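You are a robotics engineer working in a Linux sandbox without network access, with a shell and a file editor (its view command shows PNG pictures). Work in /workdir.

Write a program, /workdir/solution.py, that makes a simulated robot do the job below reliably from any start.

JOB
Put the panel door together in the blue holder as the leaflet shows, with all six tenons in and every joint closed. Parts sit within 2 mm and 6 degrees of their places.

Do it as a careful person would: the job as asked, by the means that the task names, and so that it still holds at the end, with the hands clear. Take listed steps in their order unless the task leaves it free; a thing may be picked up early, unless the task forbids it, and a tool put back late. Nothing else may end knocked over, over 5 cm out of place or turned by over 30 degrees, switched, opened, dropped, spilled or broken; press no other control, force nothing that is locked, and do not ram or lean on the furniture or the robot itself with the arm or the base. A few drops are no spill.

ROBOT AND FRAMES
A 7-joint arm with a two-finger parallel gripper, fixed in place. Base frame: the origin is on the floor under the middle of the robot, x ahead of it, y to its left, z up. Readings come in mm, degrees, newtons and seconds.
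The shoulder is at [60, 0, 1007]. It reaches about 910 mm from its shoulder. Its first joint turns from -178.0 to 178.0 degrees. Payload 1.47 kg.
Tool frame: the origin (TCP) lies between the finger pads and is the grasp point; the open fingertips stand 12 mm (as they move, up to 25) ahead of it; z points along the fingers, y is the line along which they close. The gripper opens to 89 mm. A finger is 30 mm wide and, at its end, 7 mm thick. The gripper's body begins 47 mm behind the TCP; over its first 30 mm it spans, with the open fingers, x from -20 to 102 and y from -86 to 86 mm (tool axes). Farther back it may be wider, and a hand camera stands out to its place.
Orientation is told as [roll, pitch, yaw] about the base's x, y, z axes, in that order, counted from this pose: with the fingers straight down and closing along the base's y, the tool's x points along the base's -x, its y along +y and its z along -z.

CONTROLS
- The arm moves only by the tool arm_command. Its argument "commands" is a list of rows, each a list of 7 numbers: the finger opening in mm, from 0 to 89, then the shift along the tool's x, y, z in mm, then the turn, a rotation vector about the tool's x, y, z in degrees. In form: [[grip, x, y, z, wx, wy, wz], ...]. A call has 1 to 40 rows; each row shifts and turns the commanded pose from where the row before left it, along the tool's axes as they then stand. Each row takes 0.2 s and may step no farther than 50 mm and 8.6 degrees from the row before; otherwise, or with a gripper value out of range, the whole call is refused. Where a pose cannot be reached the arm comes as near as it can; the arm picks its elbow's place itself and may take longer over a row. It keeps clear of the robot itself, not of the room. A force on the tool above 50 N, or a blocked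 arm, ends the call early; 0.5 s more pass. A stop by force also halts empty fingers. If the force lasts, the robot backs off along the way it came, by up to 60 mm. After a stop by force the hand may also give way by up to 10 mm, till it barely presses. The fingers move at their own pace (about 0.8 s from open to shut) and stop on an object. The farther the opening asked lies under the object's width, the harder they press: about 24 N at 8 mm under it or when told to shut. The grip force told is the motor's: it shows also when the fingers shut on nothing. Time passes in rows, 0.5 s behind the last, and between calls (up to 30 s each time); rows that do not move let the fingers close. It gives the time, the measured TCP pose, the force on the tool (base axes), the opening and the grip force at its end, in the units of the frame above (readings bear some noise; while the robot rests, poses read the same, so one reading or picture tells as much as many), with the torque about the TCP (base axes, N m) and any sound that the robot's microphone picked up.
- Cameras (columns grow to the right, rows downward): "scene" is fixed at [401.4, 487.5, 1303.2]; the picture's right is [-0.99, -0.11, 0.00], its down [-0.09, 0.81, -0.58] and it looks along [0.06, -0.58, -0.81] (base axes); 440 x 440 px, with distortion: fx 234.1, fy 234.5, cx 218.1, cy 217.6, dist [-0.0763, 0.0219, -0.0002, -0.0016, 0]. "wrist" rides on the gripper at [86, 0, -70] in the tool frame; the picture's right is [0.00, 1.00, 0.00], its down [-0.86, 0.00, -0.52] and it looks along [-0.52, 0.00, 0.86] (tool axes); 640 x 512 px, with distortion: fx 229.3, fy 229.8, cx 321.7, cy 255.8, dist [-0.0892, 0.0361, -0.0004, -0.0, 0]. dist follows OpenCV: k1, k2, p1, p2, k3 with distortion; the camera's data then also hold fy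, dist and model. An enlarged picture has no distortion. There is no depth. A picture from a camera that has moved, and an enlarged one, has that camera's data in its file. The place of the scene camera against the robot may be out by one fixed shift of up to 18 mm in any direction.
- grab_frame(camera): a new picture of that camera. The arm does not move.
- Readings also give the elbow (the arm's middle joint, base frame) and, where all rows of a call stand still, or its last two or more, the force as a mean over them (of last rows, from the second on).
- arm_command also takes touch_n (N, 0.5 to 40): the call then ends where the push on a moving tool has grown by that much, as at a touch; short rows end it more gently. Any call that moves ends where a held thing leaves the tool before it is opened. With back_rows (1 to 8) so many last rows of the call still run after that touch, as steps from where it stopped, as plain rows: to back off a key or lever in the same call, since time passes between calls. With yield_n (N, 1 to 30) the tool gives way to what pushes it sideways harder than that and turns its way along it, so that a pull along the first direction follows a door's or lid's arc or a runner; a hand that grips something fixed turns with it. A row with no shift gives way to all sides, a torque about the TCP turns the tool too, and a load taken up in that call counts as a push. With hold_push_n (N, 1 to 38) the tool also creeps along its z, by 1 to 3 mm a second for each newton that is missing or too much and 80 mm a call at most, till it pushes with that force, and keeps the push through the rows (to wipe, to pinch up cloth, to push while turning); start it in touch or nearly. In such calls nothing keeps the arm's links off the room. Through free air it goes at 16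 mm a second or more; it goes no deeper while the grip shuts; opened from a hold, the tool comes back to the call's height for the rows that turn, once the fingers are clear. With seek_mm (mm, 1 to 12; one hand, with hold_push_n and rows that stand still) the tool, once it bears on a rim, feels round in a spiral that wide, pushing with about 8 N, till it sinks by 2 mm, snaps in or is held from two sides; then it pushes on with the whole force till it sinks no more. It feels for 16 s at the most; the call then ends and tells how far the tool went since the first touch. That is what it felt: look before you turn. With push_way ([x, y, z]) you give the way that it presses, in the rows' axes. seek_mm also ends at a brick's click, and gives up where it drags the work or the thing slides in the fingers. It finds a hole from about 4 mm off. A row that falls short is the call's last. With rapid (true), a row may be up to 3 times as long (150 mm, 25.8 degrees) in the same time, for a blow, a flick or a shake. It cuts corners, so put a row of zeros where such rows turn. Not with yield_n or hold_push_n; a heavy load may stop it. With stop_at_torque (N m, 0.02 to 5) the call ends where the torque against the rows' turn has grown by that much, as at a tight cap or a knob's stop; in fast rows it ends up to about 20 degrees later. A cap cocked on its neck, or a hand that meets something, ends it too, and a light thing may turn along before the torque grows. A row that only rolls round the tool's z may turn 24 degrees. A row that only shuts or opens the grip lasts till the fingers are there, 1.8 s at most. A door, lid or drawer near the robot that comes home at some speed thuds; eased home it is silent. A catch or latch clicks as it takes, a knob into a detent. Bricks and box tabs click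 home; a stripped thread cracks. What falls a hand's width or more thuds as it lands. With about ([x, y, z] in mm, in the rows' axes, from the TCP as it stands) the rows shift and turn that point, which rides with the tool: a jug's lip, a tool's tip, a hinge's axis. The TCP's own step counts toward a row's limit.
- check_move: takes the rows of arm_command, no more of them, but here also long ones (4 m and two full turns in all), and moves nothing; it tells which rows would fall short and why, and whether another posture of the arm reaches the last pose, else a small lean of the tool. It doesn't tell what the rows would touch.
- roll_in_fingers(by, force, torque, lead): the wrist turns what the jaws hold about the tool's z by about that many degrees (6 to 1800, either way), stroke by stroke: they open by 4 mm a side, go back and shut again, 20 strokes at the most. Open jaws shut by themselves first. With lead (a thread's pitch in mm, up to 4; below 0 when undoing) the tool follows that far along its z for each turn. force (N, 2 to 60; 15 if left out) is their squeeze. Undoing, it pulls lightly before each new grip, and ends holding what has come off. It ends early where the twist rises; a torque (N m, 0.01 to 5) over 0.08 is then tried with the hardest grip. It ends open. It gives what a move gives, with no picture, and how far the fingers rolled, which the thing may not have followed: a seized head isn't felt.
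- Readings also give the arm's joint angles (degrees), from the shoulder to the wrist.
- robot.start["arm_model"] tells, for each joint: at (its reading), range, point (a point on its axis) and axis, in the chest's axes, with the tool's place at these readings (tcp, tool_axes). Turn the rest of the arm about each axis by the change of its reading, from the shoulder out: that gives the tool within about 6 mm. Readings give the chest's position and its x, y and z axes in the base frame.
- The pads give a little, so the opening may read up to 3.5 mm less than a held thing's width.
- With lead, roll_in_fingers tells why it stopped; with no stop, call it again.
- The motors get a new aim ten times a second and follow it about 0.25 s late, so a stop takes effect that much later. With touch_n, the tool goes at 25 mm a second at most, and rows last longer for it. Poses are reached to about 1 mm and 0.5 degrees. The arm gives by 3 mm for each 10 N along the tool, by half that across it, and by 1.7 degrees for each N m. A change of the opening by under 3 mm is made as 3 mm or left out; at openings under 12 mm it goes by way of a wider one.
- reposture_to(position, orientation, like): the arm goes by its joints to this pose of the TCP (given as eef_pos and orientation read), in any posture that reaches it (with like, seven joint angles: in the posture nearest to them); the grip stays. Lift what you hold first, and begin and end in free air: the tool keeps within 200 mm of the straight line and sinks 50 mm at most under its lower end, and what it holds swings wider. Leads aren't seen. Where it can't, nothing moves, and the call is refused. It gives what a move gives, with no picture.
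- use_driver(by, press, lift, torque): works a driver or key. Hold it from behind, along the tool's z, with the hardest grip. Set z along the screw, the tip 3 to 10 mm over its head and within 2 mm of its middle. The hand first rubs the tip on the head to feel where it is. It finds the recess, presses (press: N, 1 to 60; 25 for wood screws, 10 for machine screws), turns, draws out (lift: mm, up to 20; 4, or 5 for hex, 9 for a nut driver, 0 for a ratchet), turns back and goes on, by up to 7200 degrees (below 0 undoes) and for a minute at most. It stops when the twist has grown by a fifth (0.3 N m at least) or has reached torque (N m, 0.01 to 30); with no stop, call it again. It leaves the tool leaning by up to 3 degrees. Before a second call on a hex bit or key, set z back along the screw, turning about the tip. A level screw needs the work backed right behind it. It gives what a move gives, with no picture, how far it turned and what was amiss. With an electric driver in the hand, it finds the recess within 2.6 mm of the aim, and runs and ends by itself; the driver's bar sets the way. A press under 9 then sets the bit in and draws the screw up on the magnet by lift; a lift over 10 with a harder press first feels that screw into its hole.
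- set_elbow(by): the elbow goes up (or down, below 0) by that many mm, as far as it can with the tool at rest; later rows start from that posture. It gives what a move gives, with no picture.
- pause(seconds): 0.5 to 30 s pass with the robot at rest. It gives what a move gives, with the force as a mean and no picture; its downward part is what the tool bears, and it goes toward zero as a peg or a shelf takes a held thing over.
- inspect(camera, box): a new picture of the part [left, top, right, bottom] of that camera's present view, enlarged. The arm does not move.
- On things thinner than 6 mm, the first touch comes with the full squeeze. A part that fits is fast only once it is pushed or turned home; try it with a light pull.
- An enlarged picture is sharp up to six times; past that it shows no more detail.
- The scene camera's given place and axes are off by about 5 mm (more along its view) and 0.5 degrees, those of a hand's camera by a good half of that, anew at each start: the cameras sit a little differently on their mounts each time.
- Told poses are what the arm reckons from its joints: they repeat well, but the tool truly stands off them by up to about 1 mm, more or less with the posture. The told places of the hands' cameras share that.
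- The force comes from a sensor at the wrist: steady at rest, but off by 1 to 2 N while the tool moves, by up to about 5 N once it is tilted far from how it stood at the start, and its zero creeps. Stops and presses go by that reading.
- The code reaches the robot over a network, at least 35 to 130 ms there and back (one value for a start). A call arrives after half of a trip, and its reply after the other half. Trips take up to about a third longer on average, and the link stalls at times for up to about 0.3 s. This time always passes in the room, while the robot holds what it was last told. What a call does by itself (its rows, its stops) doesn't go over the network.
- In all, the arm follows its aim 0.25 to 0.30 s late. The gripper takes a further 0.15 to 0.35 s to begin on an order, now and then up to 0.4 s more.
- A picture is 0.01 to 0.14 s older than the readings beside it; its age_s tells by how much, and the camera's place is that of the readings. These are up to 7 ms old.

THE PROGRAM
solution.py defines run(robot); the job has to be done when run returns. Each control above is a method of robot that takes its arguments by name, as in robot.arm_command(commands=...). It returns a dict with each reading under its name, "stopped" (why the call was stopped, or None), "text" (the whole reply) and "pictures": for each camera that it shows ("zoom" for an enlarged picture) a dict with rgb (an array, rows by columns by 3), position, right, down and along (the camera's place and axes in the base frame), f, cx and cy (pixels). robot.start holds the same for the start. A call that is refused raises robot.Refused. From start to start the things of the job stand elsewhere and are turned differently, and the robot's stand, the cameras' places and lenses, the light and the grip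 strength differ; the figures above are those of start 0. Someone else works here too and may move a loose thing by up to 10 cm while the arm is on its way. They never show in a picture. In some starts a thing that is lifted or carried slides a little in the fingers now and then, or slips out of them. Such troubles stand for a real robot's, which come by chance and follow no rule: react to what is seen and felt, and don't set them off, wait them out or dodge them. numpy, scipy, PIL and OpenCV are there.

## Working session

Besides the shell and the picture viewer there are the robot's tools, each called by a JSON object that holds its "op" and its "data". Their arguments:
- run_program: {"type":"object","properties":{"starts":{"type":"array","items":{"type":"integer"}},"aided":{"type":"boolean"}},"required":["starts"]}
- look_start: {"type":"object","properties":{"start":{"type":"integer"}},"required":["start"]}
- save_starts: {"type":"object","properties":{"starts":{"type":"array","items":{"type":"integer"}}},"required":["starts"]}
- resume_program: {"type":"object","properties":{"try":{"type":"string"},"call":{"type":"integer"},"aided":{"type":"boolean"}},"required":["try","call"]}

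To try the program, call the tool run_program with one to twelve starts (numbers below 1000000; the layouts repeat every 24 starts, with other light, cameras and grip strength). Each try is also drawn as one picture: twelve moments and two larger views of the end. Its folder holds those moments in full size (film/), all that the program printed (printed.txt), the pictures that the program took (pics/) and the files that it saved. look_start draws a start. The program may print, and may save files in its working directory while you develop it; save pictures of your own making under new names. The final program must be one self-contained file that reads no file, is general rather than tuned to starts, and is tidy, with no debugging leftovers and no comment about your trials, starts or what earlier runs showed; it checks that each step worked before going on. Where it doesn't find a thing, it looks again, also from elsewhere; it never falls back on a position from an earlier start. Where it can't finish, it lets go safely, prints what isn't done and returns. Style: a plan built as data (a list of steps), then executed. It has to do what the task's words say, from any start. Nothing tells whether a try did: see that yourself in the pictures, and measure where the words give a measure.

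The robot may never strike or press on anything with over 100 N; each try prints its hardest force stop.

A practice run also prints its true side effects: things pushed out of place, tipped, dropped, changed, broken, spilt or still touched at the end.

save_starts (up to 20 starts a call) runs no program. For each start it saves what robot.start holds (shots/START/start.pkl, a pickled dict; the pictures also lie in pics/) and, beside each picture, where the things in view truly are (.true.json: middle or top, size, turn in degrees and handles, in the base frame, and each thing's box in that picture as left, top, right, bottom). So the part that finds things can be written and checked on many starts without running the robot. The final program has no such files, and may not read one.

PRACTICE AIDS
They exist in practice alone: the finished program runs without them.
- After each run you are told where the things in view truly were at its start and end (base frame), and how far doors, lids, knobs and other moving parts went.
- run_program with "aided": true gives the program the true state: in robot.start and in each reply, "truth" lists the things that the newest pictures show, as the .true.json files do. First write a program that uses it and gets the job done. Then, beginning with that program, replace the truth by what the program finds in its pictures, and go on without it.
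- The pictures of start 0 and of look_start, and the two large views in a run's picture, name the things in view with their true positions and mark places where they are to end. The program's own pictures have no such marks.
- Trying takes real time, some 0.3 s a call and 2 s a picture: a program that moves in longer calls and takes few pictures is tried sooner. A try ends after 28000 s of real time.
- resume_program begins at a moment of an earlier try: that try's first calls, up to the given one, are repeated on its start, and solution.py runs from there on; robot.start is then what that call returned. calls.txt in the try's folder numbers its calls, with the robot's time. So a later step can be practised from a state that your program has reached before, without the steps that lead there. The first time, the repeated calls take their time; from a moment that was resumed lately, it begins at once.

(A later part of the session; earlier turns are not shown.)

```bash
cd /workdir/dev; cat p8_job.py
```

```text
# ---------------------------------------------------------------- the plan

@dataclass(eq=False)
class Seat:
    """Where a part belongs in the holder's frame, how deep it slides in, and where it enters.

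    A part with a drop is let go that far above its seat, which leaves room for a deeper grip.
    One that sticks higher than its slack is drawn out again, instead of being pressed home.
    On the way in it stops at some depths, is wiggled there if it bears, and may bear with a given push.
    The arm drifts aside as it bears; a part that is to be centred is brought back before it is let go.
    """
    shape: Shape
    pose: np.ndarray
    depth: float
    mouths: list
    drop: float = 0.0
    slack: float = 9.5
    stops: tuple = (3.5, 7.5)
    wiggles: tuple = (1.0, 1.8, 2.6)
    push: float = 6.0
    centred: bool = True


@dataclass
class Step:
    title: str
    seats: list


JOINTS = (-JOINT_SPACING, 0, JOINT_SPACING)
PLAN = [
    Step("lower stile into the holder",
         [Seat(STILE, shift(0, 0, 20), 17.5, [(x, 0, 12) for x in (-150, 150)], slack=3.5)]),
    Step("three tenons into the lower stile",
         [Seat(TENON, shift(x, 0, 39.5), 18.5, [(x, 0, 40)], 5, centred=False) for x in JOINTS]),
    Step("three rails onto the tenons, grooves inward",
         [Seat(END_RAIL if x else MIDDLE_RAIL, shift(x, 0, 102.5) @ spin(Z * 180 * (x > 0)), 17.5, [(x, 0, 48)])
          for x in JOINTS]),
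    Step("two panels down the grooves",
         [Seat(PANEL, shift(x, 0, 101.5), 132.5, [(x + side, 0, 165) for side in (-70, 70)],
               slack=12, stops=(3, 6, 9, 13), wiggles=(), push=1.5) for x in (-75, 75)]),
    Step("three tenons into the rails",
         [Seat(TENON, shift(x, 0, 164.5), 18.5, [(x, 0, 165)], 6, centred=False) for x in JOINTS]),
    Step("upper stile onto the tenons",
         [Seat(STILE, shift(0, 0, 185) @ spin(X * 180), 17.5, [(x, 0, 172) for x in (-150, 150)])]),
]


# ---------------------------------------------------------------- doing the job

SEATING_TOLERANCE = 1.5
# Sideways shifts of the aim, along and through the door, for one attempt after another.
PROBES = [(0, 0), (0, 0), (1.7, 0), (-1.7, 0), (0, 1.2), (0, -1.2),
          (1.7, 1.2), (-1.7, -1.2), (1.7, -1.2), (-1.7, 1.2), (3.4, 0), (-3.4, 0)]
SIDEWAYS_STIFFNESS = 6.0
MOST_SETBACKS, MOST_MOVES = 7, 90


class Joiner:
    """Carries out the plan, one part after another."""

    def __init__(self, robot):
        self.arm = Arm(robot)
        self.place = Workplace(self.arm)
        self.camera, self.planner = self.place.camera, self.place.planner
        self.held = self.grasp = self.grip = None
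        self.closed_up = False
        self.troubles = (Setback, robot.Refused, ValueError, cv2.error)

    def open_seats(self, step):
        return [seat for seat in step.seats if all(part.seat is not seat for part in self.place.parts)]

    def loose(self):
        return [part for part in self.place.parts if part.seat is None]

    def fittings(self, part, seats, obstacles):
        """Yields for each seat the part's best transfer to it, or None."""
        transfer = self.planner.mover(part.shape, part.pose, obstacles)
        for seat in seats:
            goal = raised(self.place.holder @ seat.pose, seat.drop)
            yield transfer([goal], seat.depth + ENTRY - seat.drop) if seat.shape is part.shape else None

    def free_spots(self, part, obstacles, tallest=np.inf):
        """Free places on the board for a part, each as the poses that it could take there; the best first."""
        shape, holder = part.shape, self.place.holder
        standing = Boxes(*(values[obstacles.corners()[:, 2].reshape(-1, 8).max(1) > holder[2, 3] - 5]
                           for values in (obstacles.poses, obstacles.halves)))
        if shape is PANEL:
            slots = [holder @ slot for slot in PANEL_SLOTS if not standing.contain(carry(holder @ slot, [Z]))[0]]
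            yield slots
            yield [raised(slot, shape.half[0] - shape.half[2]) @ spin(Y * 90) for slot in slots]
            return
        # A stile that lies flat can only be turned over by standing it on its end, which comes last.
        for resting in sorted(shape.restings, key=lambda way: np.abs(way[2, :3]) @ shape.half > TRAVEL_HEIGHT):
            height = BOARD_TOP + np.abs(resting[2, :3]) @ shape.half
            if height > tallest / 2:
                continue
            poses = [holder @ shift(x, y, height) @ spin(Z * yaw) @ resting
                     for x in range(-360, 361, 40) for y in range(-200, 81, 20) for yaw in (0, 90)]
            rooms = [shape.hull.at(pose).clearance(standing + part.hull, 45)
                     - np.linalg.norm(pose[:2, 3] - self.arm.kinematics.shoulder[:2]) / 100 for pose in poses]
            for index in np.argsort(rooms)[::-1][:12:2]:
                turned = [frame((spin(Z * turn) @ poses[index])[:3, :3], poses[index][:3, 3])
                          for turn in range(0, 360, 45)]
                yield [pose for pose in turned if shape.hull.at(pose).clearance(standing) > 8]

    def fits(self, part, seats, obstacles):
        return any(self.fittings(part, seats, obstacles))

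    def parking(self, part, seats, obstacles, twice=False):
        """A transfer to a free spot from where the part can go to one of the seats, if any are given.

        With `twice`, it may have to be set down once more on its way there.
        """
        shape, move_to = part.shape, self.planner.mover(part.shape, part.pose, obstacles)
        for goals in self.free_spots(part, obstacles, np.inf if seats else TRAVEL_HEIGHT):
            while goals and (transfer := move_to(goals, LIFT)):
                parked = Part(shape, transfer.goal)
                if not seats or (self.parking if twice else self.fits)(parked, seats, obstacles):
                    return transfer
                goals = [goal for goal in goals
                         if not any(np.allclose(goal @ turn, transfer.goal) for turn in shape.symmetries)]
        return None

    def scooping(self, part, obstacles):
        """A way to scoop up a lying panel and a free place to stand it in from straight above, or None."""
        for scoop in self.planner.scoops(part.shape, part.pose, obstacles):
            grasp = scoop.grasp
            goals = [goal @ turn for goals in self.free_spots(part, obstacles) for goal in goals
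                     for turn in part.shape.symmetries if lean_of(goal @ turn @ grasp.tool) < 5]
            for goal in sorted(goals, key=lambda goal: abs(self.arm.kinematics.twist(goal @ grasp.tool))):
                if (self.planner.reaches(raised(goal @ grasp.tool, LIFT))
                        and self.planner.tightness(goal @ grasp.tool, grasp, obstacles, LIFT) < np.inf):
                    return scoop, goal
        return None

    def rescue(self, part, seats, obstacles):
        """What to do with a part that no plain grasp brings on, as a function to call; or None."""
        if scooping := self.scooping(part, obstacles):
            return partial(self.scoop_up, part, *scooping)
        if transfer := self.parking(part, seats, obstacles, twice=True):
            return partial(self.park, part, transfer)
        for tool, way in self.planner.pushes(part.shape, part.pose, obstacles, OVER_THE_TABLE.at(self.place.holder)):
            pushed = Part(part.shape, shift(way) @ part.pose)
            if self.scooping(pushed, obstacles) or self.planner.can_take(part.shape, pushed.pose, obstacles):
                return partial(self.push, part, tool, way)
        return None

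    def advance(self, seats):
        """Fits one part into one of the seats, or moves a part so that this becomes possible."""
        def urgency(pair):
            return len(self.planner.attempts(parts[pair[0]].pose)), -costs[pair]

        parts = [part for part in self.loose() if any(seat.shape is part.shape for seat in seats)]
        if not parts:
            raise Setback(f"no {seats[0].shape.name} is in sight")
        transfers = [list(self.fittings(part, seats, self.place.obstacles(part))) for part in parts]
        costs = np.array([[transfer.cost if transfer else np.inf for transfer in row] for row in transfers])
        # Awkward parts and awkward seats go first, while there is most room; spare parts that stand upright may wait.
        spare = len(parts) > len(seats)
        fallen = [spare and abs(part.pose[2, 2]) < 0.9 for part in parts]
        for_parts = [(i, row.argmin()) for i, row in enumerate(costs)]
        for_seats = [(column.argmin(), j) for j, column in enumerate(costs.T) if np.isfinite(column).any()]
        urgent = [(i, j) for i, j in for_parts if fallen[i] or not spare] + for_seats
        for i, j in dict.fromkeys(sorted(urgent, key=urgency) + for_parts):
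            part, obstacles = parts[i], self.place.obstacles(parts[i])
            if transfers[i][j]:
                return self.fit_part(part, transfers[i][j], seats[j])
            if transfer := self.parking(part, seats, obstacles):
                return self.park(part, transfer)
            if fallen[i] and (rescue := self.rescue(part, seats, obstacles)):
                return rescue()
        self.make_way(parts, seats)

    def make_way(self, parts, seats):
        """Gets one of the parts out of an awkward place, or moves a neighbour that hems it in."""
        def parks_neighbour(helps):
            for part, other in itertools.product(parts, self.loose()):
                if (other is not part and part.hull.clearance(other.hull, 150) < 150
                        and helps(part, seats, self.place.obstacles(part, other))
                        and (transfer := self.parking(other, (), self.place.obstacles(other)))):
                    self.park(other, transfer)
                    return True
            return False

        if parks_neighbour(self.fits):
            return
        for part in parts:
            if rescue := self.rescue(part, seats, self.place.obstacles(part)):
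                return rescue()
        if not parks_neighbour(self.rescue):
            raise Setback(f"no {parts[0].shape.name} can be taken as it lies")

    def push(self, part, tool, way):
        """Feels for the ground behind a part with the closed fingertips, and pushes the part along."""
        self.arm.opening = 0.0
        self.place.travel(raised(tool, LIFT))
        self.place.parts.remove(part)
        self.arm.move(raised(tool, -3), 3, touch_n=3)
        start = raised(self.arm.aim, 1.5)
        self.arm.follow([start] * 2 + straight(start, shift(way + unit(way) * 4) @ start, 5), touch_n=10)
        self.arm.move(raised(shift(unit(way) * -4) @ self.arm.aim, LIFT), 10)
        raise Setback(f"the {part.shape.name} had to be pushed to where it can be taken")

    def prepare(self, part, grasp):
        self.arm.opening = grasp.opening
        self.planner.tried.append((part.pose[:3, 3], part.pose @ grasp.tool))

    def fit_part(self, part, transfer, seat):
        self.prepare(part, transfer.grasp)
        goal = self.place.measure_seat(seat, transfer.tool) @ raised(transfer.goal, -seat.drop)
        self.pick(part, transfer.grasp)
        felt = self.insert(goal, seat, 12)
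        seen = self.release(goal, (0.7, 0.7, 3, 0.7, 0.4, 0.7))[2, 3] - goal[2, 3]
        part.pose, part.seat = goal, seat
        if max(felt - seat.drop, seen) > SEATING_TOLERANCE:
            self.press_home(part)

    def park(self, part, transfer):
        self.prepare(part, transfer.grasp)
        self.pick(part, transfer.grasp)
        self.set_down(transfer.goal)
        if part.shape is STILE:
            self.place.tell_mortises(part)

    def scoop_up(self, part, scoop, goal):
        """Pinches a lying panel at a free edge, swings it up, and stands it in its rack."""
        self.arm.opening = scoop.opening
        self.place.examine(part, scoop.path[0], scoop.grasp.contact)
        # The lower fingertip may brush the ground, so that it surely gets under the edge.
        before, pinch, *swing = raised(part.pose @ scoop.path, -1.5)
        self.place.parts.remove(part)
        self.arm.move(before, 10, touch_n=4)
        self.arm.move(pinch, 5, touch_n=10)
        self.arm.set_fingers(0)
        part.pose = goal
        self.take(part, scoop.grasp, inverse(scoop.grasp.tool), swing + [raised(swing[-1], LIFT)])
        self.measure_grip(knocked=True)
        self.set_down(goal)

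    def set_down(self, goal):
        part, pose = self.held, inverse(self.place.holder) @ goal
        depth = 22 if part.shape is PANEL else 13
        self.insert(goal, Seat(part.shape, pose, depth, [pose[:3, 3]], slack=np.inf, centred=False), 4)
        part.pose = levelled(self.release(goal, leeway(part.shape, 1.5)))

    def pick(self, part, grasp):
        self.place.examine(part, grasp.tool, grasp.contact)
        tool = part.pose @ grasp.tool
        self.place.parts.remove(part)
        self.arm.move(backed(tool, STAND_OFF - 8))
        self.arm.move(tool, 10, touch_n=5)
        if distance(self.arm.tool, tool)[0] < 3:
            self.arm.set_fingers(0)
        if abs(self.arm.gap - grasp.width) > 3:
            self.let_go(grasp.opening)
            raise Setback(f"the {part.shape.name} was missed")
        # The pads centre the part and square it; along them it stays as it stood.
        slide = difference(self.arm.tool, tool) * (1, 0, 1, 0, 1, 0)
        bottom = part.hull.corners()[:, 2].min()
        leaning = [other.hull.corners()[:, 2].max() for other in self.loose() if part.hull.clearance(other.hull) < 1.5]
        top = self.planner.within_reach(raised(self.arm.aim, max(leaning, default=bottom) - bottom + LIFT))
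        self.take(part, grasp, nudge(slide) @ inverse(grasp.tool), straight(self.arm.aim, top, 10))

    def take(self, part, grasp, grip, lift):
        """Notes how a part sits in the closed fingers, and lifts it."""
        self.held, self.grasp, self.grip = part, grasp, grip
        self.place.load = part.shape.hull.at(grip)
        self.arm.follow(lift, touch_n=15)
        self.check_grip()

    def check_grip(self):
        if self.arm.gap < self.grasp.width - 3:
            name = self.held.shape.name
            self.held, self.place.load = None, Boxes()
            raise Setback(f"the {name} slipped out of the fingers")

    def fit_held(self, pose, knocked):
        """Fits the held part in new views, beginning near the pose that it is thought to have."""
        def fits(guesses):
            starts = [axes @ nudge((aside, 0, 0, 0, turn, 0)) @ inverse(axes) @ pose for aside, _, turn, *_ in guesses]
            return [(fit_edges(shape, raised(start, -down), views, spread, axes=axes), doubt)
                    for start, (_, down, _, spread, doubt) in zip(starts, guesses)]

        def best(choices):
            return max(choices, key=lambda choice: choice[0].merit - choice[1])[0]

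        shape, closing = self.held.shape, self.arm.tool[:3, 1]
        contact = carry(pose, self.grasp.contact)
        views = [self.camera.zoom(np.r_[[contact], np.clip(
            shape.hull.at(pose).corners(), contact - (70, 70, 140), contact + 70)])]
        if shape is PANEL:
            corners = carry(pose, CORNERS[CORNERS[:, 1] > 0] * shape.half * (1, 0, 1))
            views += [self.camera.zoom(around(corner, 5))
                      for corner in corners[views[0].sees(corners, shape.hull.grown(-2).at(pose))]]
        level = unit(np.cross(closing, Z))
        axes = frame(np.c_[level, closing, np.cross(level, closing)], contact)
        choices = fits([(0, 0, 0, (0.5, 0.5, 2.5, 0.4, 0.2, 0.3), 0), (0, 12, 0, (0.5, 0.5, 4, 0.4, 0.2, 0.3), 0.1)])
        # A panel is seen edge-on, which hardly tells a small turn from a slide.
        turned = knocked or shape is not PANEL
        if turned:
            choices += fits([(0, 0, 0, (3, 0.5, 3, 0.4, 3, 0.3), 0.03 if knocked else 0.08)])
        if best(choices).merit < 1:
            choices += fits([(aside, down, turn, (4, 0.5, 4, 0.4, 3 if turned else 0.3, 0.3), 0.2)
                             for aside in (0, 14, -14) for down in (0, 11, 22, 33)
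                             for turn in ((0, 11, -11) if turned else (0,))])
        return best(choices)

    def measure_grip(self, knocked):
        """Finds how the part sits in the fingers: it may have slid, or have been turned."""
        for _ in range(2):
            self.check_grip()
            pose = self.arm.tool @ self.grip
            fit = self.fit_held(pose, knocked)
            if fit.support > 0.5:
                self.grip = inverse(self.arm.tool) @ fit.pose
                self.place.load = self.held.shape.hull.at(self.grip)
            if distance(pose, fit.pose)[0] < 8:
                break

    def above(self, goal):
        return (self.arm.tool @ self.grip - goal)[2, 3]

    def lower(self, height, force):
        """Lowers the held part by that much, unless it bears before; tells whether it got there."""
        end = raised(self.arm.aim, -height)
        arrived = self.arm.follow(straight(self.arm.aim, end, 3) + [end] * 2, touch_n=force)
        self.check_grip()
        return arrived

    def wiggle(self, radius):
        """Moves the held part once round a level circle."""
        middle = self.arm.aim
        self.arm.follow([shift(carry(spin(Z * turn), X * radius)) @ middle for turn in range(0, 361, 30)]
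                        + [middle] * 3)

    def enters(self, goal, seat):
        """Works the part's end into the mouth in short steps; tells whether it went in."""
        def caught(firmly):
            push, twist = (self.arm.force - force)[2], (self.arm.torque - torque) @ self.arm.tool[:3, 1]
            # A part that is caught at one end would swing in the fingers long before it pushes hard.
            return push > firmly or (push > 1.5 and abs(twist) > 0.1)

        force, torque = self.arm.force, self.arm.torque
        for inside in seat.stops:
            if not self.lower(self.above(goal) - seat.depth + inside, 10):
                return False
            for radius in seat.wiggles:
                if caught(2.5):
                    self.wiggle(radius)
            if caught(seat.push):
                return False
            aside = (self.arm.force - force) * (1, 1, 0)
            if np.linalg.norm(aside) > 3:
                self.arm.follow([shift(aside / SIDEWAYS_STIFFNESS) @ self.arm.aim] * 3)
        return True

    def insert(self, goal, seat, force):
        """Slides the held part in, feeling about if it meets the rim; returns how far it stays above its goal."""
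        def over(pose, height):
            return raised(pose, seat.depth + height) @ inverse(self.grip)

        mouths = carry(self.place.holder, seat.mouths)
        self.place.travel(self.planner.within_reach(over(goal, HOVER)))
        for attempt, probe in enumerate(PROBES):
            self.measure_grip(knocked=attempt > 0)
            aim = shift(self.place.holder[:3, :2] @ probe) @ goal
            if self.arm.settle_at(over(aim, 3), mouths) and self.enters(goal, seat):
                self.lower(self.above(goal) - (seat.drop or -2 - force / 2), force)
                if (height := self.above(goal)) < seat.slack:
                    if seat.centred:
                        self.arm.settle_at(over(aim, height - seat.depth), mouths)
                    return height
            self.arm.follow(straight(self.arm.aim, over(aim, ENTRY), 10)
                            + [self.planner.within_reach(over(aim, HOVER / 2))] * 2)
            self.arm.resync()
        raise Setback(f"the {self.held.shape.name} does not go in")

    def let_go(self, opening):
        self.arm.set_fingers(opening)
        self.held, self.place.load = None, Boxes()
        self.arm.move(backed(self.arm.aim), 15)

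    def release(self, goal, spread):
        """Lets go of the part and checks that it stays; returns its pose as seen."""
        part = self.held
        self.let_go(self.grasp.opening)
        view = self.camera.zoom(around(carry(goal, self.grasp.contact), min(part.shape.half.max() + 10, 65)))
        fit = fit_edges(part.shape, goal, [view], spread, self.place.screens().grown(-0.3))
        if fit.support < 0.55:
            raise Setback(f"the {part.shape.name} did not stay in place")
        self.place.parts.append(part)
        return fit.pose

    def press_home(self, part):
        """Presses a part down with the closed fingertips, and feels whether it is in its seat."""
        self.arm.opening = 0.0
        spots = [(x, 0, 0) for x in JOINTS] if part.shape is STILE else [(0, 0, 0)]
        along = self.place.holder[:3, 0]
        for spot in self.place.nearest_first(carry(part.pose, spots) + Z * part.shape.half[2]):
            tools = [touching(spot, heading(along) + side, along[:2] * lean)
                     for lean in range(0, 31, 10) for side in (0, 180)]
            tool = next((tool for tool in tools if self.planner.reaches(raised(tool, 25))), tools[-1])
            self.place.travel(raised(tool, 25))
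            self.arm.move(raised(tool, -14), 3, touch_n=20)
            above = (self.arm.tool - tool)[2, 3]
            self.arm.move(raised(tool, 25 + max(0, above)), 15)
            if above > 2 * SEATING_TOLERANCE:
                part.pose, part.seat = raised(part.pose, above), None
                raise Setback(f"the {part.shape.name} does not go home")

    def free_hand(self):
        """Puts a part that is still held back where it came from, or else straight down."""
        try:
            self.arm.rest()
            self.check_grip()
            part = self.held
            self.set_down(part.pose)
            self.place.parts.remove(part)
        except self.troubles as setback:
            print(f"Setback: {setback}.")
            if self.held:
                self.arm.move(raised(self.arm.aim, -300), 5, touch_n=4)
                self.let_go(self.grasp.opening)

    def next_seats(self):
        """The open seats of the first step that is not done."""
        return next(filter(None, map(self.open_seats, PLAN)), [])

    def take_stock(self):
        """Looks over the table; a part that turns out to be in an open seat counts as fitted."""
        seats = self.next_seats() if self.place.holder is not None else []
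        self.place.take_stock([(seat.shape, [seat.pose]) for seat in seats])
        for seat, part in itertools.product(seats, self.loose()):
            for turn in part.shape.symmetries if part.shape is seat.shape else ():
                goal = self.place.holder @ seat.pose @ turn
                if np.all(np.less(distance(goal, part.pose), (2.5, 4))):
                    part.pose, part.seat = goal, seat

    def close_up(self):
        """Presses the joints shut and looks the door over."""
        self.press_home(next(part for part in self.place.parts if part.seat is PLAN[-1].seats[0]))
        self.closed_up = True
        if self.place.forget_moved(self.place.parts, self.place.wide_views(STATIONS[1:4])):
            raise Setback("a part has left the door")

    def work(self):
        """Does the steps in their order, taking stock anew after each setback; returns what is not done."""
        setbacks, stale = Counter(), True
        for _ in range(MOST_MOVES):
            if self.closed_up and not self.next_seats():
                break
            try:
                if stale:
                    self.take_stock()
                stale = False
                if self.next_seats():
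                    self.advance(self.next_seats())
                else:
                    self.close_up()
            except self.troubles as setback:
                print(f"Setback: {setback}.")
                if self.held:
                    self.free_hand()
                stale, fitted = True, [part for part in self.place.parts if part.seat]
                setbacks[len(fitted)] += 1
                if setbacks[len(fitted)] > MOST_SETBACKS:
                    break
                if setbacks[len(fitted)] % 3 == 0:
                    # What is believed about the loose parts may be wrong, so they are all sought anew.
                    self.place.parts = fitted
        self.arm.move(self.planner.within_reach(raised(self.arm.aim, 40)), touch_n=10)
        return [step.title for step in PLAN if self.open_seats(step)] + ["closing the joints"] * (not self.closed_up)


def run(robot):
    undone = Joiner(robot).work()
    for title in undone:
        print(f"Not done: {title}.")
    if not undone:
        print("The door is put together.")
```

```bash
cd /workdir/dev; cat p7_look.py
```

```text
# ---------------------------------------------------------------- looking

KIT = {STILE: 2, MIDDLE_RAIL: 1, END_RAIL: 2, PANEL: 2, TENON: 6}
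RAILS = (END_RAIL, MIDDLE_RAIL)
# Places over the table for wide views: x and y in the holder's frame, and the tool's outward lean.
STATIONS = [(300, -170, 15), (140, -100, 22), (-40, -110, 28), (-230, -70, 35), (-400, -130, 30), (-260, -250, 15)]
MORE_STATIONS = [(-330, 20, 20), (-130, 60, 10), (90, 60, 10), (330, 30, 20), (170, -270, 0), (-60, -270, 0)]
STATION_HEIGHT = 300.0
# The empty hand passes over the tallest loose part, since that may have been moved.
TRAVEL_HEIGHT = 160.0


class Camera:
    """The wrist camera, with what has been learnt about its mount and its colours."""

    def __init__(self, arm):
        self.arm, self.mount, self.board_tint = arm, np.eye(4), (-0.05, -0.1)
        self.first = self.view(arm.robot.start["pictures"]["wrist"])

    def view(self, picture):
        return View(picture, self.arm.tool, self.arm.gap + 1, self)

    def wide(self):
        return self.view(self.arm.robot.grab_frame(camera="wrist")["pictures"]["wrist"])

    def zoom(self, points):
        """An enlarged view of as many of the points as the camera has before it."""
        size = np.array(self.first.rgb.shape[1::-1])
        pixels = np.clip(self.first.project(carry(self.first.tool @ inverse(self.arm.tool), points)), 0, size)
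        half = size / 2 * np.clip(((np.ptp(pixels, axis=0) + 16) / size).max(), 1 / 6, 1)
        middle = np.clip((pixels.min(0) + pixels.max(0)) / 2, half, size - half)
        box = np.r_[middle - half, middle + half].round().astype(int).tolist()
        return self.view(self.arm.robot.inspect(camera="wrist", box=box)["pictures"]["zoom"])

    def calibrate(self, holder, views):
        """Finds the mount from the fixtures and the open fingers; returns the holder's pose, or None."""
        fit = fit_edges(FIXTURES, holder, views, (3, 3, 5, 0.2, 0.1, 0.4, 3, 3, 5, 0.3, 0.3, 0.3))
        self.mount = fit.mount @ self.mount
        fingers = self.zoom(carry(self.arm.tool, FINGERS.edges.reshape(-1, 3)))
        fingers.hand = Boxes()
        for spread in (2.5, 0.5):
            pads = fit_edges(FINGERS, fingers.tool, [fingers], [spread] * 3 + [0.01] * 3)
            held = 0.01 if pads.support > 0.85 else spread
            if pads.support > 0.85:
                self.mount = inverse(pads.pose) @ fingers.tool @ self.mount
            fit = fit_edges(FIXTURES, levelled(fit.pose), views,
                            [spread] * 3 + [0.1, 0.05, 0.3] + [held] * 3 + [0.3] * 3)
            self.mount = fit.mount @ self.mount
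        if fit.support < 0.6:
            self.mount = np.eye(4)
            return None
        bare = carry(fit.pose, [(x, y, BOARD_TOP) for x in range(-200, 200, 10) for y in (-60, 60, 85)])
        self.board_tint = np.median(np.concatenate(
            [tints(sample(view.smoothed, view.project(bare)))[view.sees(bare, Boxes())] for view in views]), axis=0)
        return levelled(fit.pose)


def levelled(pose, limit=1.5):
    """The pose with one axis set truly upright, if it nearly is."""
    axis = pose[:3, np.argmax(np.abs(pose[2, :3]))]
    axis = axis * np.sign(axis[2])
    tilt = angle_between(axis, Z)
    turn = spin(unit(np.cross(axis, Z)) * tilt * (tilt < limit))
    return frame((turn @ pose)[:3, :3], pose[:3, 3])


def leeway(shape, length, lengthwise=1):
    """The spread of a pose that moves the shape's corners by about that length, or more along its long sides."""
    return np.r_[length * np.where(shape.half > 50, lengthwise, 1),
                 np.degrees(0.7 * length / np.sqrt((shape.half ** 2).sum() - shape.half ** 2))]


def around(point, size):
    return point + CORNERS * size


@dataclass(eq=False)
class Part:
    shape: Shape
    pose: np.ndarray
    seat: object = None

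    @property
    def hull(self):
        return self.shape.hull.at(self.pose)


class Workplace:
    """What is known about the things on the table, and the ways to learn it."""

    def __init__(self, arm):
        self.arm, self.camera, self.planner = arm, Camera(arm), Planner(arm.kinematics)
        self.holder = self.leaflet = None
        self.parts = []
        self.load = Boxes()

    def things(self, *without):
        things = [(shape, self.holder) for shape in (HOLDER, RACKS, BOARD)]
        if self.leaflet is not None:
            things.append((LEAFLET, self.leaflet))
        return things + [(part.shape, part.pose) for part in self.parts if part not in without]

    def screens(self, *without):
        return sum((shape.solid.at(pose) for shape, pose in self.things(*without)), Boxes())

    def obstacles(self, *without):
        solids = [(shape.hull if shape in KIT else shape.solid).at(pose) for shape, pose in self.things(*without)]
        return sum(solids, FURNITURE.at(self.holder))

    def route_to(self, pose):
        carried = hand_boxes(self.arm.gap) + self.load
        if self.arm.opening > self.arm.gap + 3 or not len(self.load.poses):
            carried = carried + finger_boxes(self.arm.opening)
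        far = np.linalg.norm((pose - self.arm.aim)[:2, 3]) > 100 and not len(self.load.poses)
        return self.planner.route(self.arm.aim, pose, carried, self.obstacles(),
                                  self.holder[2, 3] + TRAVEL_HEIGHT * far)

    def travel(self, pose):
        """Goes to a pose by a free way; by way of a place high over the table if the arm is in a corner."""
        for again in (False, True):
            if again or self.arm.is_wound_up():
                self.rise()
            path = self.route_to(pose)
            if path and self.arm.follow(path + [pose]):
                self.arm.resync()
                return self.arm.keep_elbow_up()
            if path and self.arm.stopped:
                raise Setback(f"the arm was stopped on its way ({self.arm.stopped})")
        raise Setback("there is no free way for the hand")

    def outlook(self, place, lean):
        """The tool over a place, leaning away from the robot, with its camera on the far side."""
        bearing = self.arm.kinematics.bearing(place)
        return self.planner.within_reach(tool_pose(place, bearing + 180, carry(spin(Z * bearing), -Y * lean)[:2]))

    def stations(self, places=STATIONS):
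        poses = [self.outlook(carry(self.holder, (x, y, STATION_HEIGHT)), lean) for x, y, lean in places]
        return [pose for pose in poses if self.planner.room(pose, hand_boxes(WIDE_OPEN), self.obstacles()) > 12]

    def wide_views(self, places=STATIONS):
        self.arm.opening = WIDE_OPEN
        stations, views = self.stations(places), []
        if stations and distance(self.arm.aim, stations[-1])[0] < distance(self.arm.aim, stations[0])[0]:
            stations.reverse()
        for station in stations:
            self.travel(station)
            views.append(self.camera.wide())
        return views

    def close_views(self, points):
        """Enlarged views of the points, from the two nearest stations that have them in sight."""
        def remoteness(station):
            local = carry(self.camera.first.tool @ inverse(station), points)
            eye = carry(station, CAMERA_PLACE)
            hidden = ~self.camera.first.sees(local, Boxes()) | self.screens().hide(points, eye)
            return np.linalg.norm(points.mean(0) - eye) + 500 * hidden.mean()

        views = []
        for station in sorted(self.stations(STATIONS + MORE_STATIONS), key=remoteness)[:2]:
            self.travel(station)
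            views.append(self.camera.zoom(points))
        return views

    def look_at(self, point, tool, size, height=110):
        """An enlarged view round a point, as near as is safe, with the tool turned as given or else upright."""
        for way, extra in itertools.product((tool, tool_pose(point, yaw_of(tool))), range(0, 240, 20)):
            pose = self.planner.within_reach(shift(point - carry(way, (0.4 * extra, 0, height + extra))) @ way)
            if self.planner.room(pose, hand_boxes(self.arm.opening), self.obstacles()) > 15:
                self.travel(pose)
                return self.camera.zoom(around(point, size))
        raise Setback("there is no room for a close look")

    def rise(self, radius=415, bearing=8):
        """Lifts the hand over everything, then takes it by the joints to a place over the table."""
        place = self.arm.kinematics.shoulder + carry(spin(Z * bearing), (radius, 0, 85))
        if self.holder is not None:
            swing = np.linalg.norm(self.load.corners(), axis=1).max(initial=0)
            place[2] = max(place[2], self.obstacles().corners()[:, 2].max() + swing + 85)
        top = self.planner.within_reach(raised(self.arm.aim, max(0, place[2] - self.arm.aim[2, 3])))
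        self.arm.move(top, touch_n=15)
        if self.arm.stopped or self.arm.tool[2, 3] < place[2] - 40:
            raise Setback("the hand cannot be lifted")
        self.arm.reposture(self.outlook(place, 15))

    def find_fixtures(self):
        """Finds the holder and calibrates the camera on it; returns the wide views taken for that."""
        for radius, bearing in itertools.product((415, 330, 520), (8, 35, -20, 65, -50)):
            self.rise(radius, bearing)
            self.holder = find_holder(self.camera.wide())
            if self.holder is not None:
                views = self.wide_views()
                self.holder = self.camera.calibrate(self.holder, views)
                if self.holder is not None:
                    return views
        raise Setback("the holder was not found")

    def missing(self, *shapes):
        return sum(KIT[shape] for shape in shapes) - sum(part.shape in shapes for part in self.parts)

    def is_gone(self, part, views):
        """Whether the views show the part's place without its colour and without its edges."""
        fill = Evidence(views, part.shape, self.things(part)).fill(part.shape, part.pose)
        if fill is None or part.shape is TENON:
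            return (fill or 0) < -0.4
        # A fitted part that is partly hidden, or pushed askew by another, still shows its edges.
        return fill < 0.1 and not (part.seat and any(
            fit_edges(part.shape, part.pose, views, leeway(part.shape, play), self.screens(part)).support > least
            for play, least in ((1, 0.5), (4, 0.58))))

    def forget_moved(self, parts, views):
        """Forgets those of the parts that the views show to be gone; tells whether there were any."""
        gone = [part for part in parts if self.is_gone(part, views)]
        self.parts = [part for part in self.parts if part not in gone]
        return bool(gone)

    def check_places(self):
        """Raises a setback if a part in sight has left its place."""
        wide = [self.camera.wide()]
        for part in self.parts:
            if self.is_gone(part, wide) and self.is_gone(part, [self.camera.zoom(part.hull.corners())]):
                self.parts.remove(part)
                raise Setback(f"the {part.shape.name} has been moved")

    def take_stock(self, likely):
        """Brings the list of parts up to date. Places where a shape is likely to be are looked at first."""
        views = self.find_fixtures() if self.holder is None else self.wide_views()
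        self.leaflet = next((pose for pose in (find_leaflet(views, self.holder), self.leaflet)
                             if pose is not None), None)
        # A fitted tenon may be hidden by a part that has fallen onto it, so it is judged last.
        tenons = [part for part in self.parts if part.seat and part.shape is TENON]
        self.forget_moved([part for part in self.parts if part not in tenons], views)
        for shape, poses in [(TENON, TENON_SOCKETS), (PANEL, PANEL_SLOTS), *likely]:
            self.look_for(shape, [self.holder @ pose for pose in poses])
        self.search_table(views, only_sure=True)
        if self.missing(*KIT):
            self.search_table(views + self.wide_views(MORE_STATIONS), only_sure=False)
        self.forget_moved(tenons, views)

    def look_for(self, shape, poses):
        """Adds the parts that close views show at these poses."""
        def vacant(pose):
            return self.missing(shape) and all(distance(part.pose, pose)[0] > 12 for part in self.parts)

        poses = list(filter(vacant, poses))
        views = poses and self.close_views(carry(shift(Z * 3), shape.hull.at(*poses).corners()))
        # A panel may lean either way in its slot.
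        tilts = [shift(Z * -55) @ spin(X * tilt) @ shift(Z * 55) for tilt in ((0, 4, -4) if shape is PANEL else (0,))]
        for pose in poses:
            fit = max((fit_edges(shape, pose @ tilt, views, leeway(shape, 1.2, 4), self.screens()) for tilt in tilts),
                      key=lambda fit: fit.merit)
            if fit.sure and fit.support > 0.68 and fit.points > 40 and vacant(fit.pose):
                self.parts.append(Part(shape, levelled(fit.pose)))

    def search_table(self, views, only_sure):
        """Adds the missing parts that the wide views show anywhere on the table."""
        found = []
        for shapes in ((STILE,), RAILS, (PANEL,), (TENON,)):
            while self.missing(*shapes) and (part := self.find(shapes[0], views, only_sure)):
                found.append(part)
                self.parts.append(part)
        for part in found:
            if part.shape.colour == "brown":
                self.find_again(part, views)
        for part in found:
            if part.shape is STILE:
                self.tell_mortises(part)
        second_grooves = {part: self.tell_grooves(part) for part in found if part.shape is END_RAIL}
        if second_grooves and self.missing(MIDDLE_RAIL):
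            likeliest = max(second_grooves, key=second_grooves.get)
            if second_grooves[likeliest] > 0.6 or self.missing(END_RAIL) < 0:
                likeliest.shape = MIDDLE_RAIL

    def lattice(self, shape):
        """Points all over the table, fine enough to find a shape by, and their spacing."""
        step = max(3.0, 0.7 * shape.half.min())
        top = TABLE_TOP + step + min(130, 2 * shape.half.max() + 25)
        points = np.mgrid[-460:520:step, -280:330:step, TABLE_TOP + 2:top:step].reshape(3, -1).T
        return carry(self.holder, points), step

    def find(self, shape, views, only_sure):
        """A part of that shape that is not known yet, or None. Pale ones are confirmed from near by."""
        points, step = self.lattice(shape)
        evidence, doubtful = Evidence(views, shape, self.things()), []
        for blob in evidence.blobs(points, step, 8 * shape.half.prod())[:8]:
            fit, best_views = self.search(shape, evidence, blob), views
            if fit and fit.support > 0.5 and shape.colour == "pale":
                middle, size = fit.pose[:3, 3], shape.half.max() + 10
                best_views = self.close_views(around(middle, size))
                close = Evidence(best_views, shape, self.things())
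                seeds = close.hull(points[np.linalg.norm(points - middle, axis=1) < size])
                fit = self.search(shape, close, seeds, fit.pose)
            if fit and fit.support > 0.6:
                part = Part(shape, fit.pose)
                fit = self.refit(part, best_views, shape.plain)
                if fit.sure:
                    return part
                doubtful.append((fit.merit, part))
        return None if only_sure or not doubtful else max(doubtful, key=lambda pair: pair[0])[1]

    def find_again(self, part, views):
        """Improves a poor fit, which may have taken in a neighbour that is known by now."""
        shape, points = part.shape, self.lattice(part.shape)[0]
        if fit_edges(shape.plain, part.pose, views, leeway(shape, 0.4), self.screens(part)).merit < 1.1:
            evidence = Evidence(views, shape, self.things(part))
            seeds = evidence.hull(points[part.hull.grown(30).contain(points)])
            rolled = [part.pose @ spin((shape.half > 50) * turn) for turn in range(0, 180, 20)]
            if fit := self.search(shape, evidence, seeds, *rolled):
                part.pose = fit.pose
                self.refit(part, views, shape.plain)

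    def search(self, shape, evidence, seeds, *guesses):
        """The best fit of the shape to its colour about these points or at the guessed poses, or None."""
        fits = [fit_edges(shape.plain, pose, evidence.views, leeway(shape, 2, 3), evidence.solid)
                for pose in [*guesses, *evidence.search(shape, seeds, self.holder[2, 3] + TABLE_TOP)]]
        table = OVER_THE_TABLE.grown(30).at(self.holder)
        # The better its edges show, the less of its colour a part needs.
        fits = [fit for fit in fits if table.contain(fit.pose[None, :3, 3])[0] and (evidence.fill(shape, fit.pose) or 0)
                > (0.1 if shape is TENON else 0.45 - max(0, fit.merit - 1))]
        return max(fits, key=lambda fit: fit.support * evidence.cover(shape, fit.pose[None])[0][0], default=None)

    def slot_votes(self, part, slots, turn):
        """Takes one close view of a part's slotted face after another.

        After each it yields, for the part's pose and for that pose turned, how many points
        of the slots have been in sight, and what share of them showed: a half, while there are none.
        """
        def slant(station):
            return -abs(unit(carry(station, CAMERA_PLACE) - part.pose[:3, 3]) @ part.pose[:3, 2])

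        shape, screens, votes = part.shape, self.screens(part), np.zeros((2, 2))
        for station in sorted(self.stations(), key=slant):
            self.travel(station)
            views = [self.camera.zoom(carry(part.pose, CORNERS * np.minimum(shape.half, 65)))]
            pose = fit_edges(shape.plain, part.pose, views, leeway(shape, 1.5), screens).pose
            votes += [edge_votes(shape, slots, side, views, screens) for side in (pose, pose @ turn)]
            yield votes[:, 0], (votes[:, 1] + 1) / (votes[:, 0] + 2)

    def tell_mortises(self, stile):
        """Turns a stile's pose so that its mortises are where the views show them."""
        lead, turn = 0, spin(X * 180)
        for seen, shares in self.slot_votes(stile, STILE_SLOTS, turn):
            lead = (seen * (shares - 0.5)) @ (1, -1)
            if abs(lead) > 20 + 0.15 * seen.sum():
                break
        if lead < 0:
            stile.pose = stile.pose @ turn

    def tell_grooves(self, rail):
        """Turns a rail's pose so that it has a groove where an end rail has; returns how clearly a second shows."""
        shares, turn = np.zeros(2), spin(Z * 180)
        for count, (seen, shares) in enumerate(self.slot_votes(rail, RAIL_GROOVE, turn)):
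            if count and seen.min() >= 10 and np.abs(shares - 0.45).min() > 0.2 and shares.max() > 0.45:
                break
        if shares[1] > shares[0]:
            rail.pose = rail.pose @ turn
        return shares.min()

    def refit(self, part, views, shape):
        """Fits a loose part anew. One that rests on a known top is level, and its height is known."""
        def bottom(pose):
            return shape.hull.at(pose).corners()[:, 2].min() - self.holder[2, 3]

        screens = self.screens(part)
        spread = leeway(shape, 1.2, 4)
        free = fit_edges(shape, part.pose, views, spread, screens)
        part.pose, pose = free.pose, levelled(free.pose, 4)
        upright = np.abs(pose[2, :3]) > 0.9999
        x, y, _ = carry(inverse(self.holder), pose[:3, 3])
        floor = min((level for level in LEVELS if level <= BOARD_TOP or FIXTURES.solid.contain([(x, y, level - 1)])[0]),
                    key=lambda level: abs(level - bottom(pose)))
        if upright.any() and abs(floor - bottom(pose)) < 4.4:
            spread = np.r_[np.where(upright, 0.25, 0.8), np.where(upright, spread[3:], 0.05)]
            if shape is PANEL:
                spread[3] = 1.5
            resting = fit_edges(shape, raised(pose, floor - bottom(pose)), views, spread, screens)
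            if resting.support > free.support - 0.1:
                part.pose = raised(resting.pose, max(0, floor - bottom(resting.pose)))
        return free

    def examine(self, part, tool, contact):
        """Measures a part closely, ending with the hand before it. Tool and contact are in the part's frame."""
        shape, tool = part.shape, part.pose @ tool
        long = shape is STILE and abs(part.pose[2, 0]) < 0.5
        spots = carry(part.pose, [X * 150, X * -150] if long else [contact])
        size = min(shape.half.max() + 6, 45)
        views = [self.look_at(spot, tool, size, 90) for spot in self.nearest_first(spots)]
        self.check_places()
        self.travel(backed(tool))
        views.append(self.camera.zoom(around(carry(part.pose, contact), size)))
        whole = self.refit(part, views, shape)
        if shape is END_RAIL:
            turned = fit_edges(shape, part.pose @ spin(Z * 180), views, leeway(shape, 0.4), self.screens(part))
            if turned.support > max(whole.support + 0.15, 0.75):
                part.pose = turned.pose
                raise Setback("the end rail has its groove on the other side")
        fits = [fit_edges(shape, part.pose, [view], leeway(shape, 0.4), self.screens(part)) for view in views]
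        if whole.weakest < 0.3 or fits[-1].points < 20 or any(fit.support < 0.65 for fit in fits if fit.points >= 20):
            self.parts.remove(part)
            raise Setback(f"the {shape.name} is not where it was")

    def measure_mouth(self, mouth, tool, height):
        """Looks at one place where a part is to enter; returns how it stands off the drawing, or None."""
        hosts = [part for part in self.parts if part.seat and part.hull.grown(10).contain([mouth])[0]]
        host = assembly([(part.shape, part.seat.pose) for part in hosts] or [(HOLDER, np.eye(4))])
        view = self.look_at(mouth, tool, (28, 28, 10), height)
        fit = fit_edges(host, self.holder, [view], (1.4, 1.2, 0.25, 0.15, 0.2, 0.5),
                        self.screens(*hosts).grown(-0.3), frame(self.holder[:3, :3], mouth))
        if fit.support > 0.55 and fit.weakest > 0.3:
            return fit.pose @ inverse(self.holder)
        self.check_places()
        return None

    def measure_seat(self, seat, tool):
        """Looks at what is to take a part; returns how it stands off the drawing."""
        mouths = np.array(self.nearest_first(carry(self.holder, seat.mouths)))
        # Seen from as far as the held part's end will be, errors of the camera's mount cancel out.
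        height = np.linalg.norm(raised(tool, seat.depth + 14)[:3, 3] - mouths.mean(0))
        offsets = [offset for mouth in mouths if (offset := self.measure_mouth(mouth, tool, height)) is not None]
        if len(offsets) < 2:
            return next(iter(offsets), np.eye(4))
        seen = np.array([carry(offset, mouth) for offset, mouth in zip(offsets, mouths)])
        yaw = heading(seen[1] - seen[0]) - heading(mouths[1] - mouths[0])
        return shift(seen.mean(0)) @ spin(Z * yaw) @ shift(-mouths.mean(0))

    def nearest_first(self, points):
        return sorted(points, key=lambda point: np.linalg.norm(point - self.arm.aim[:3, 3]))
```

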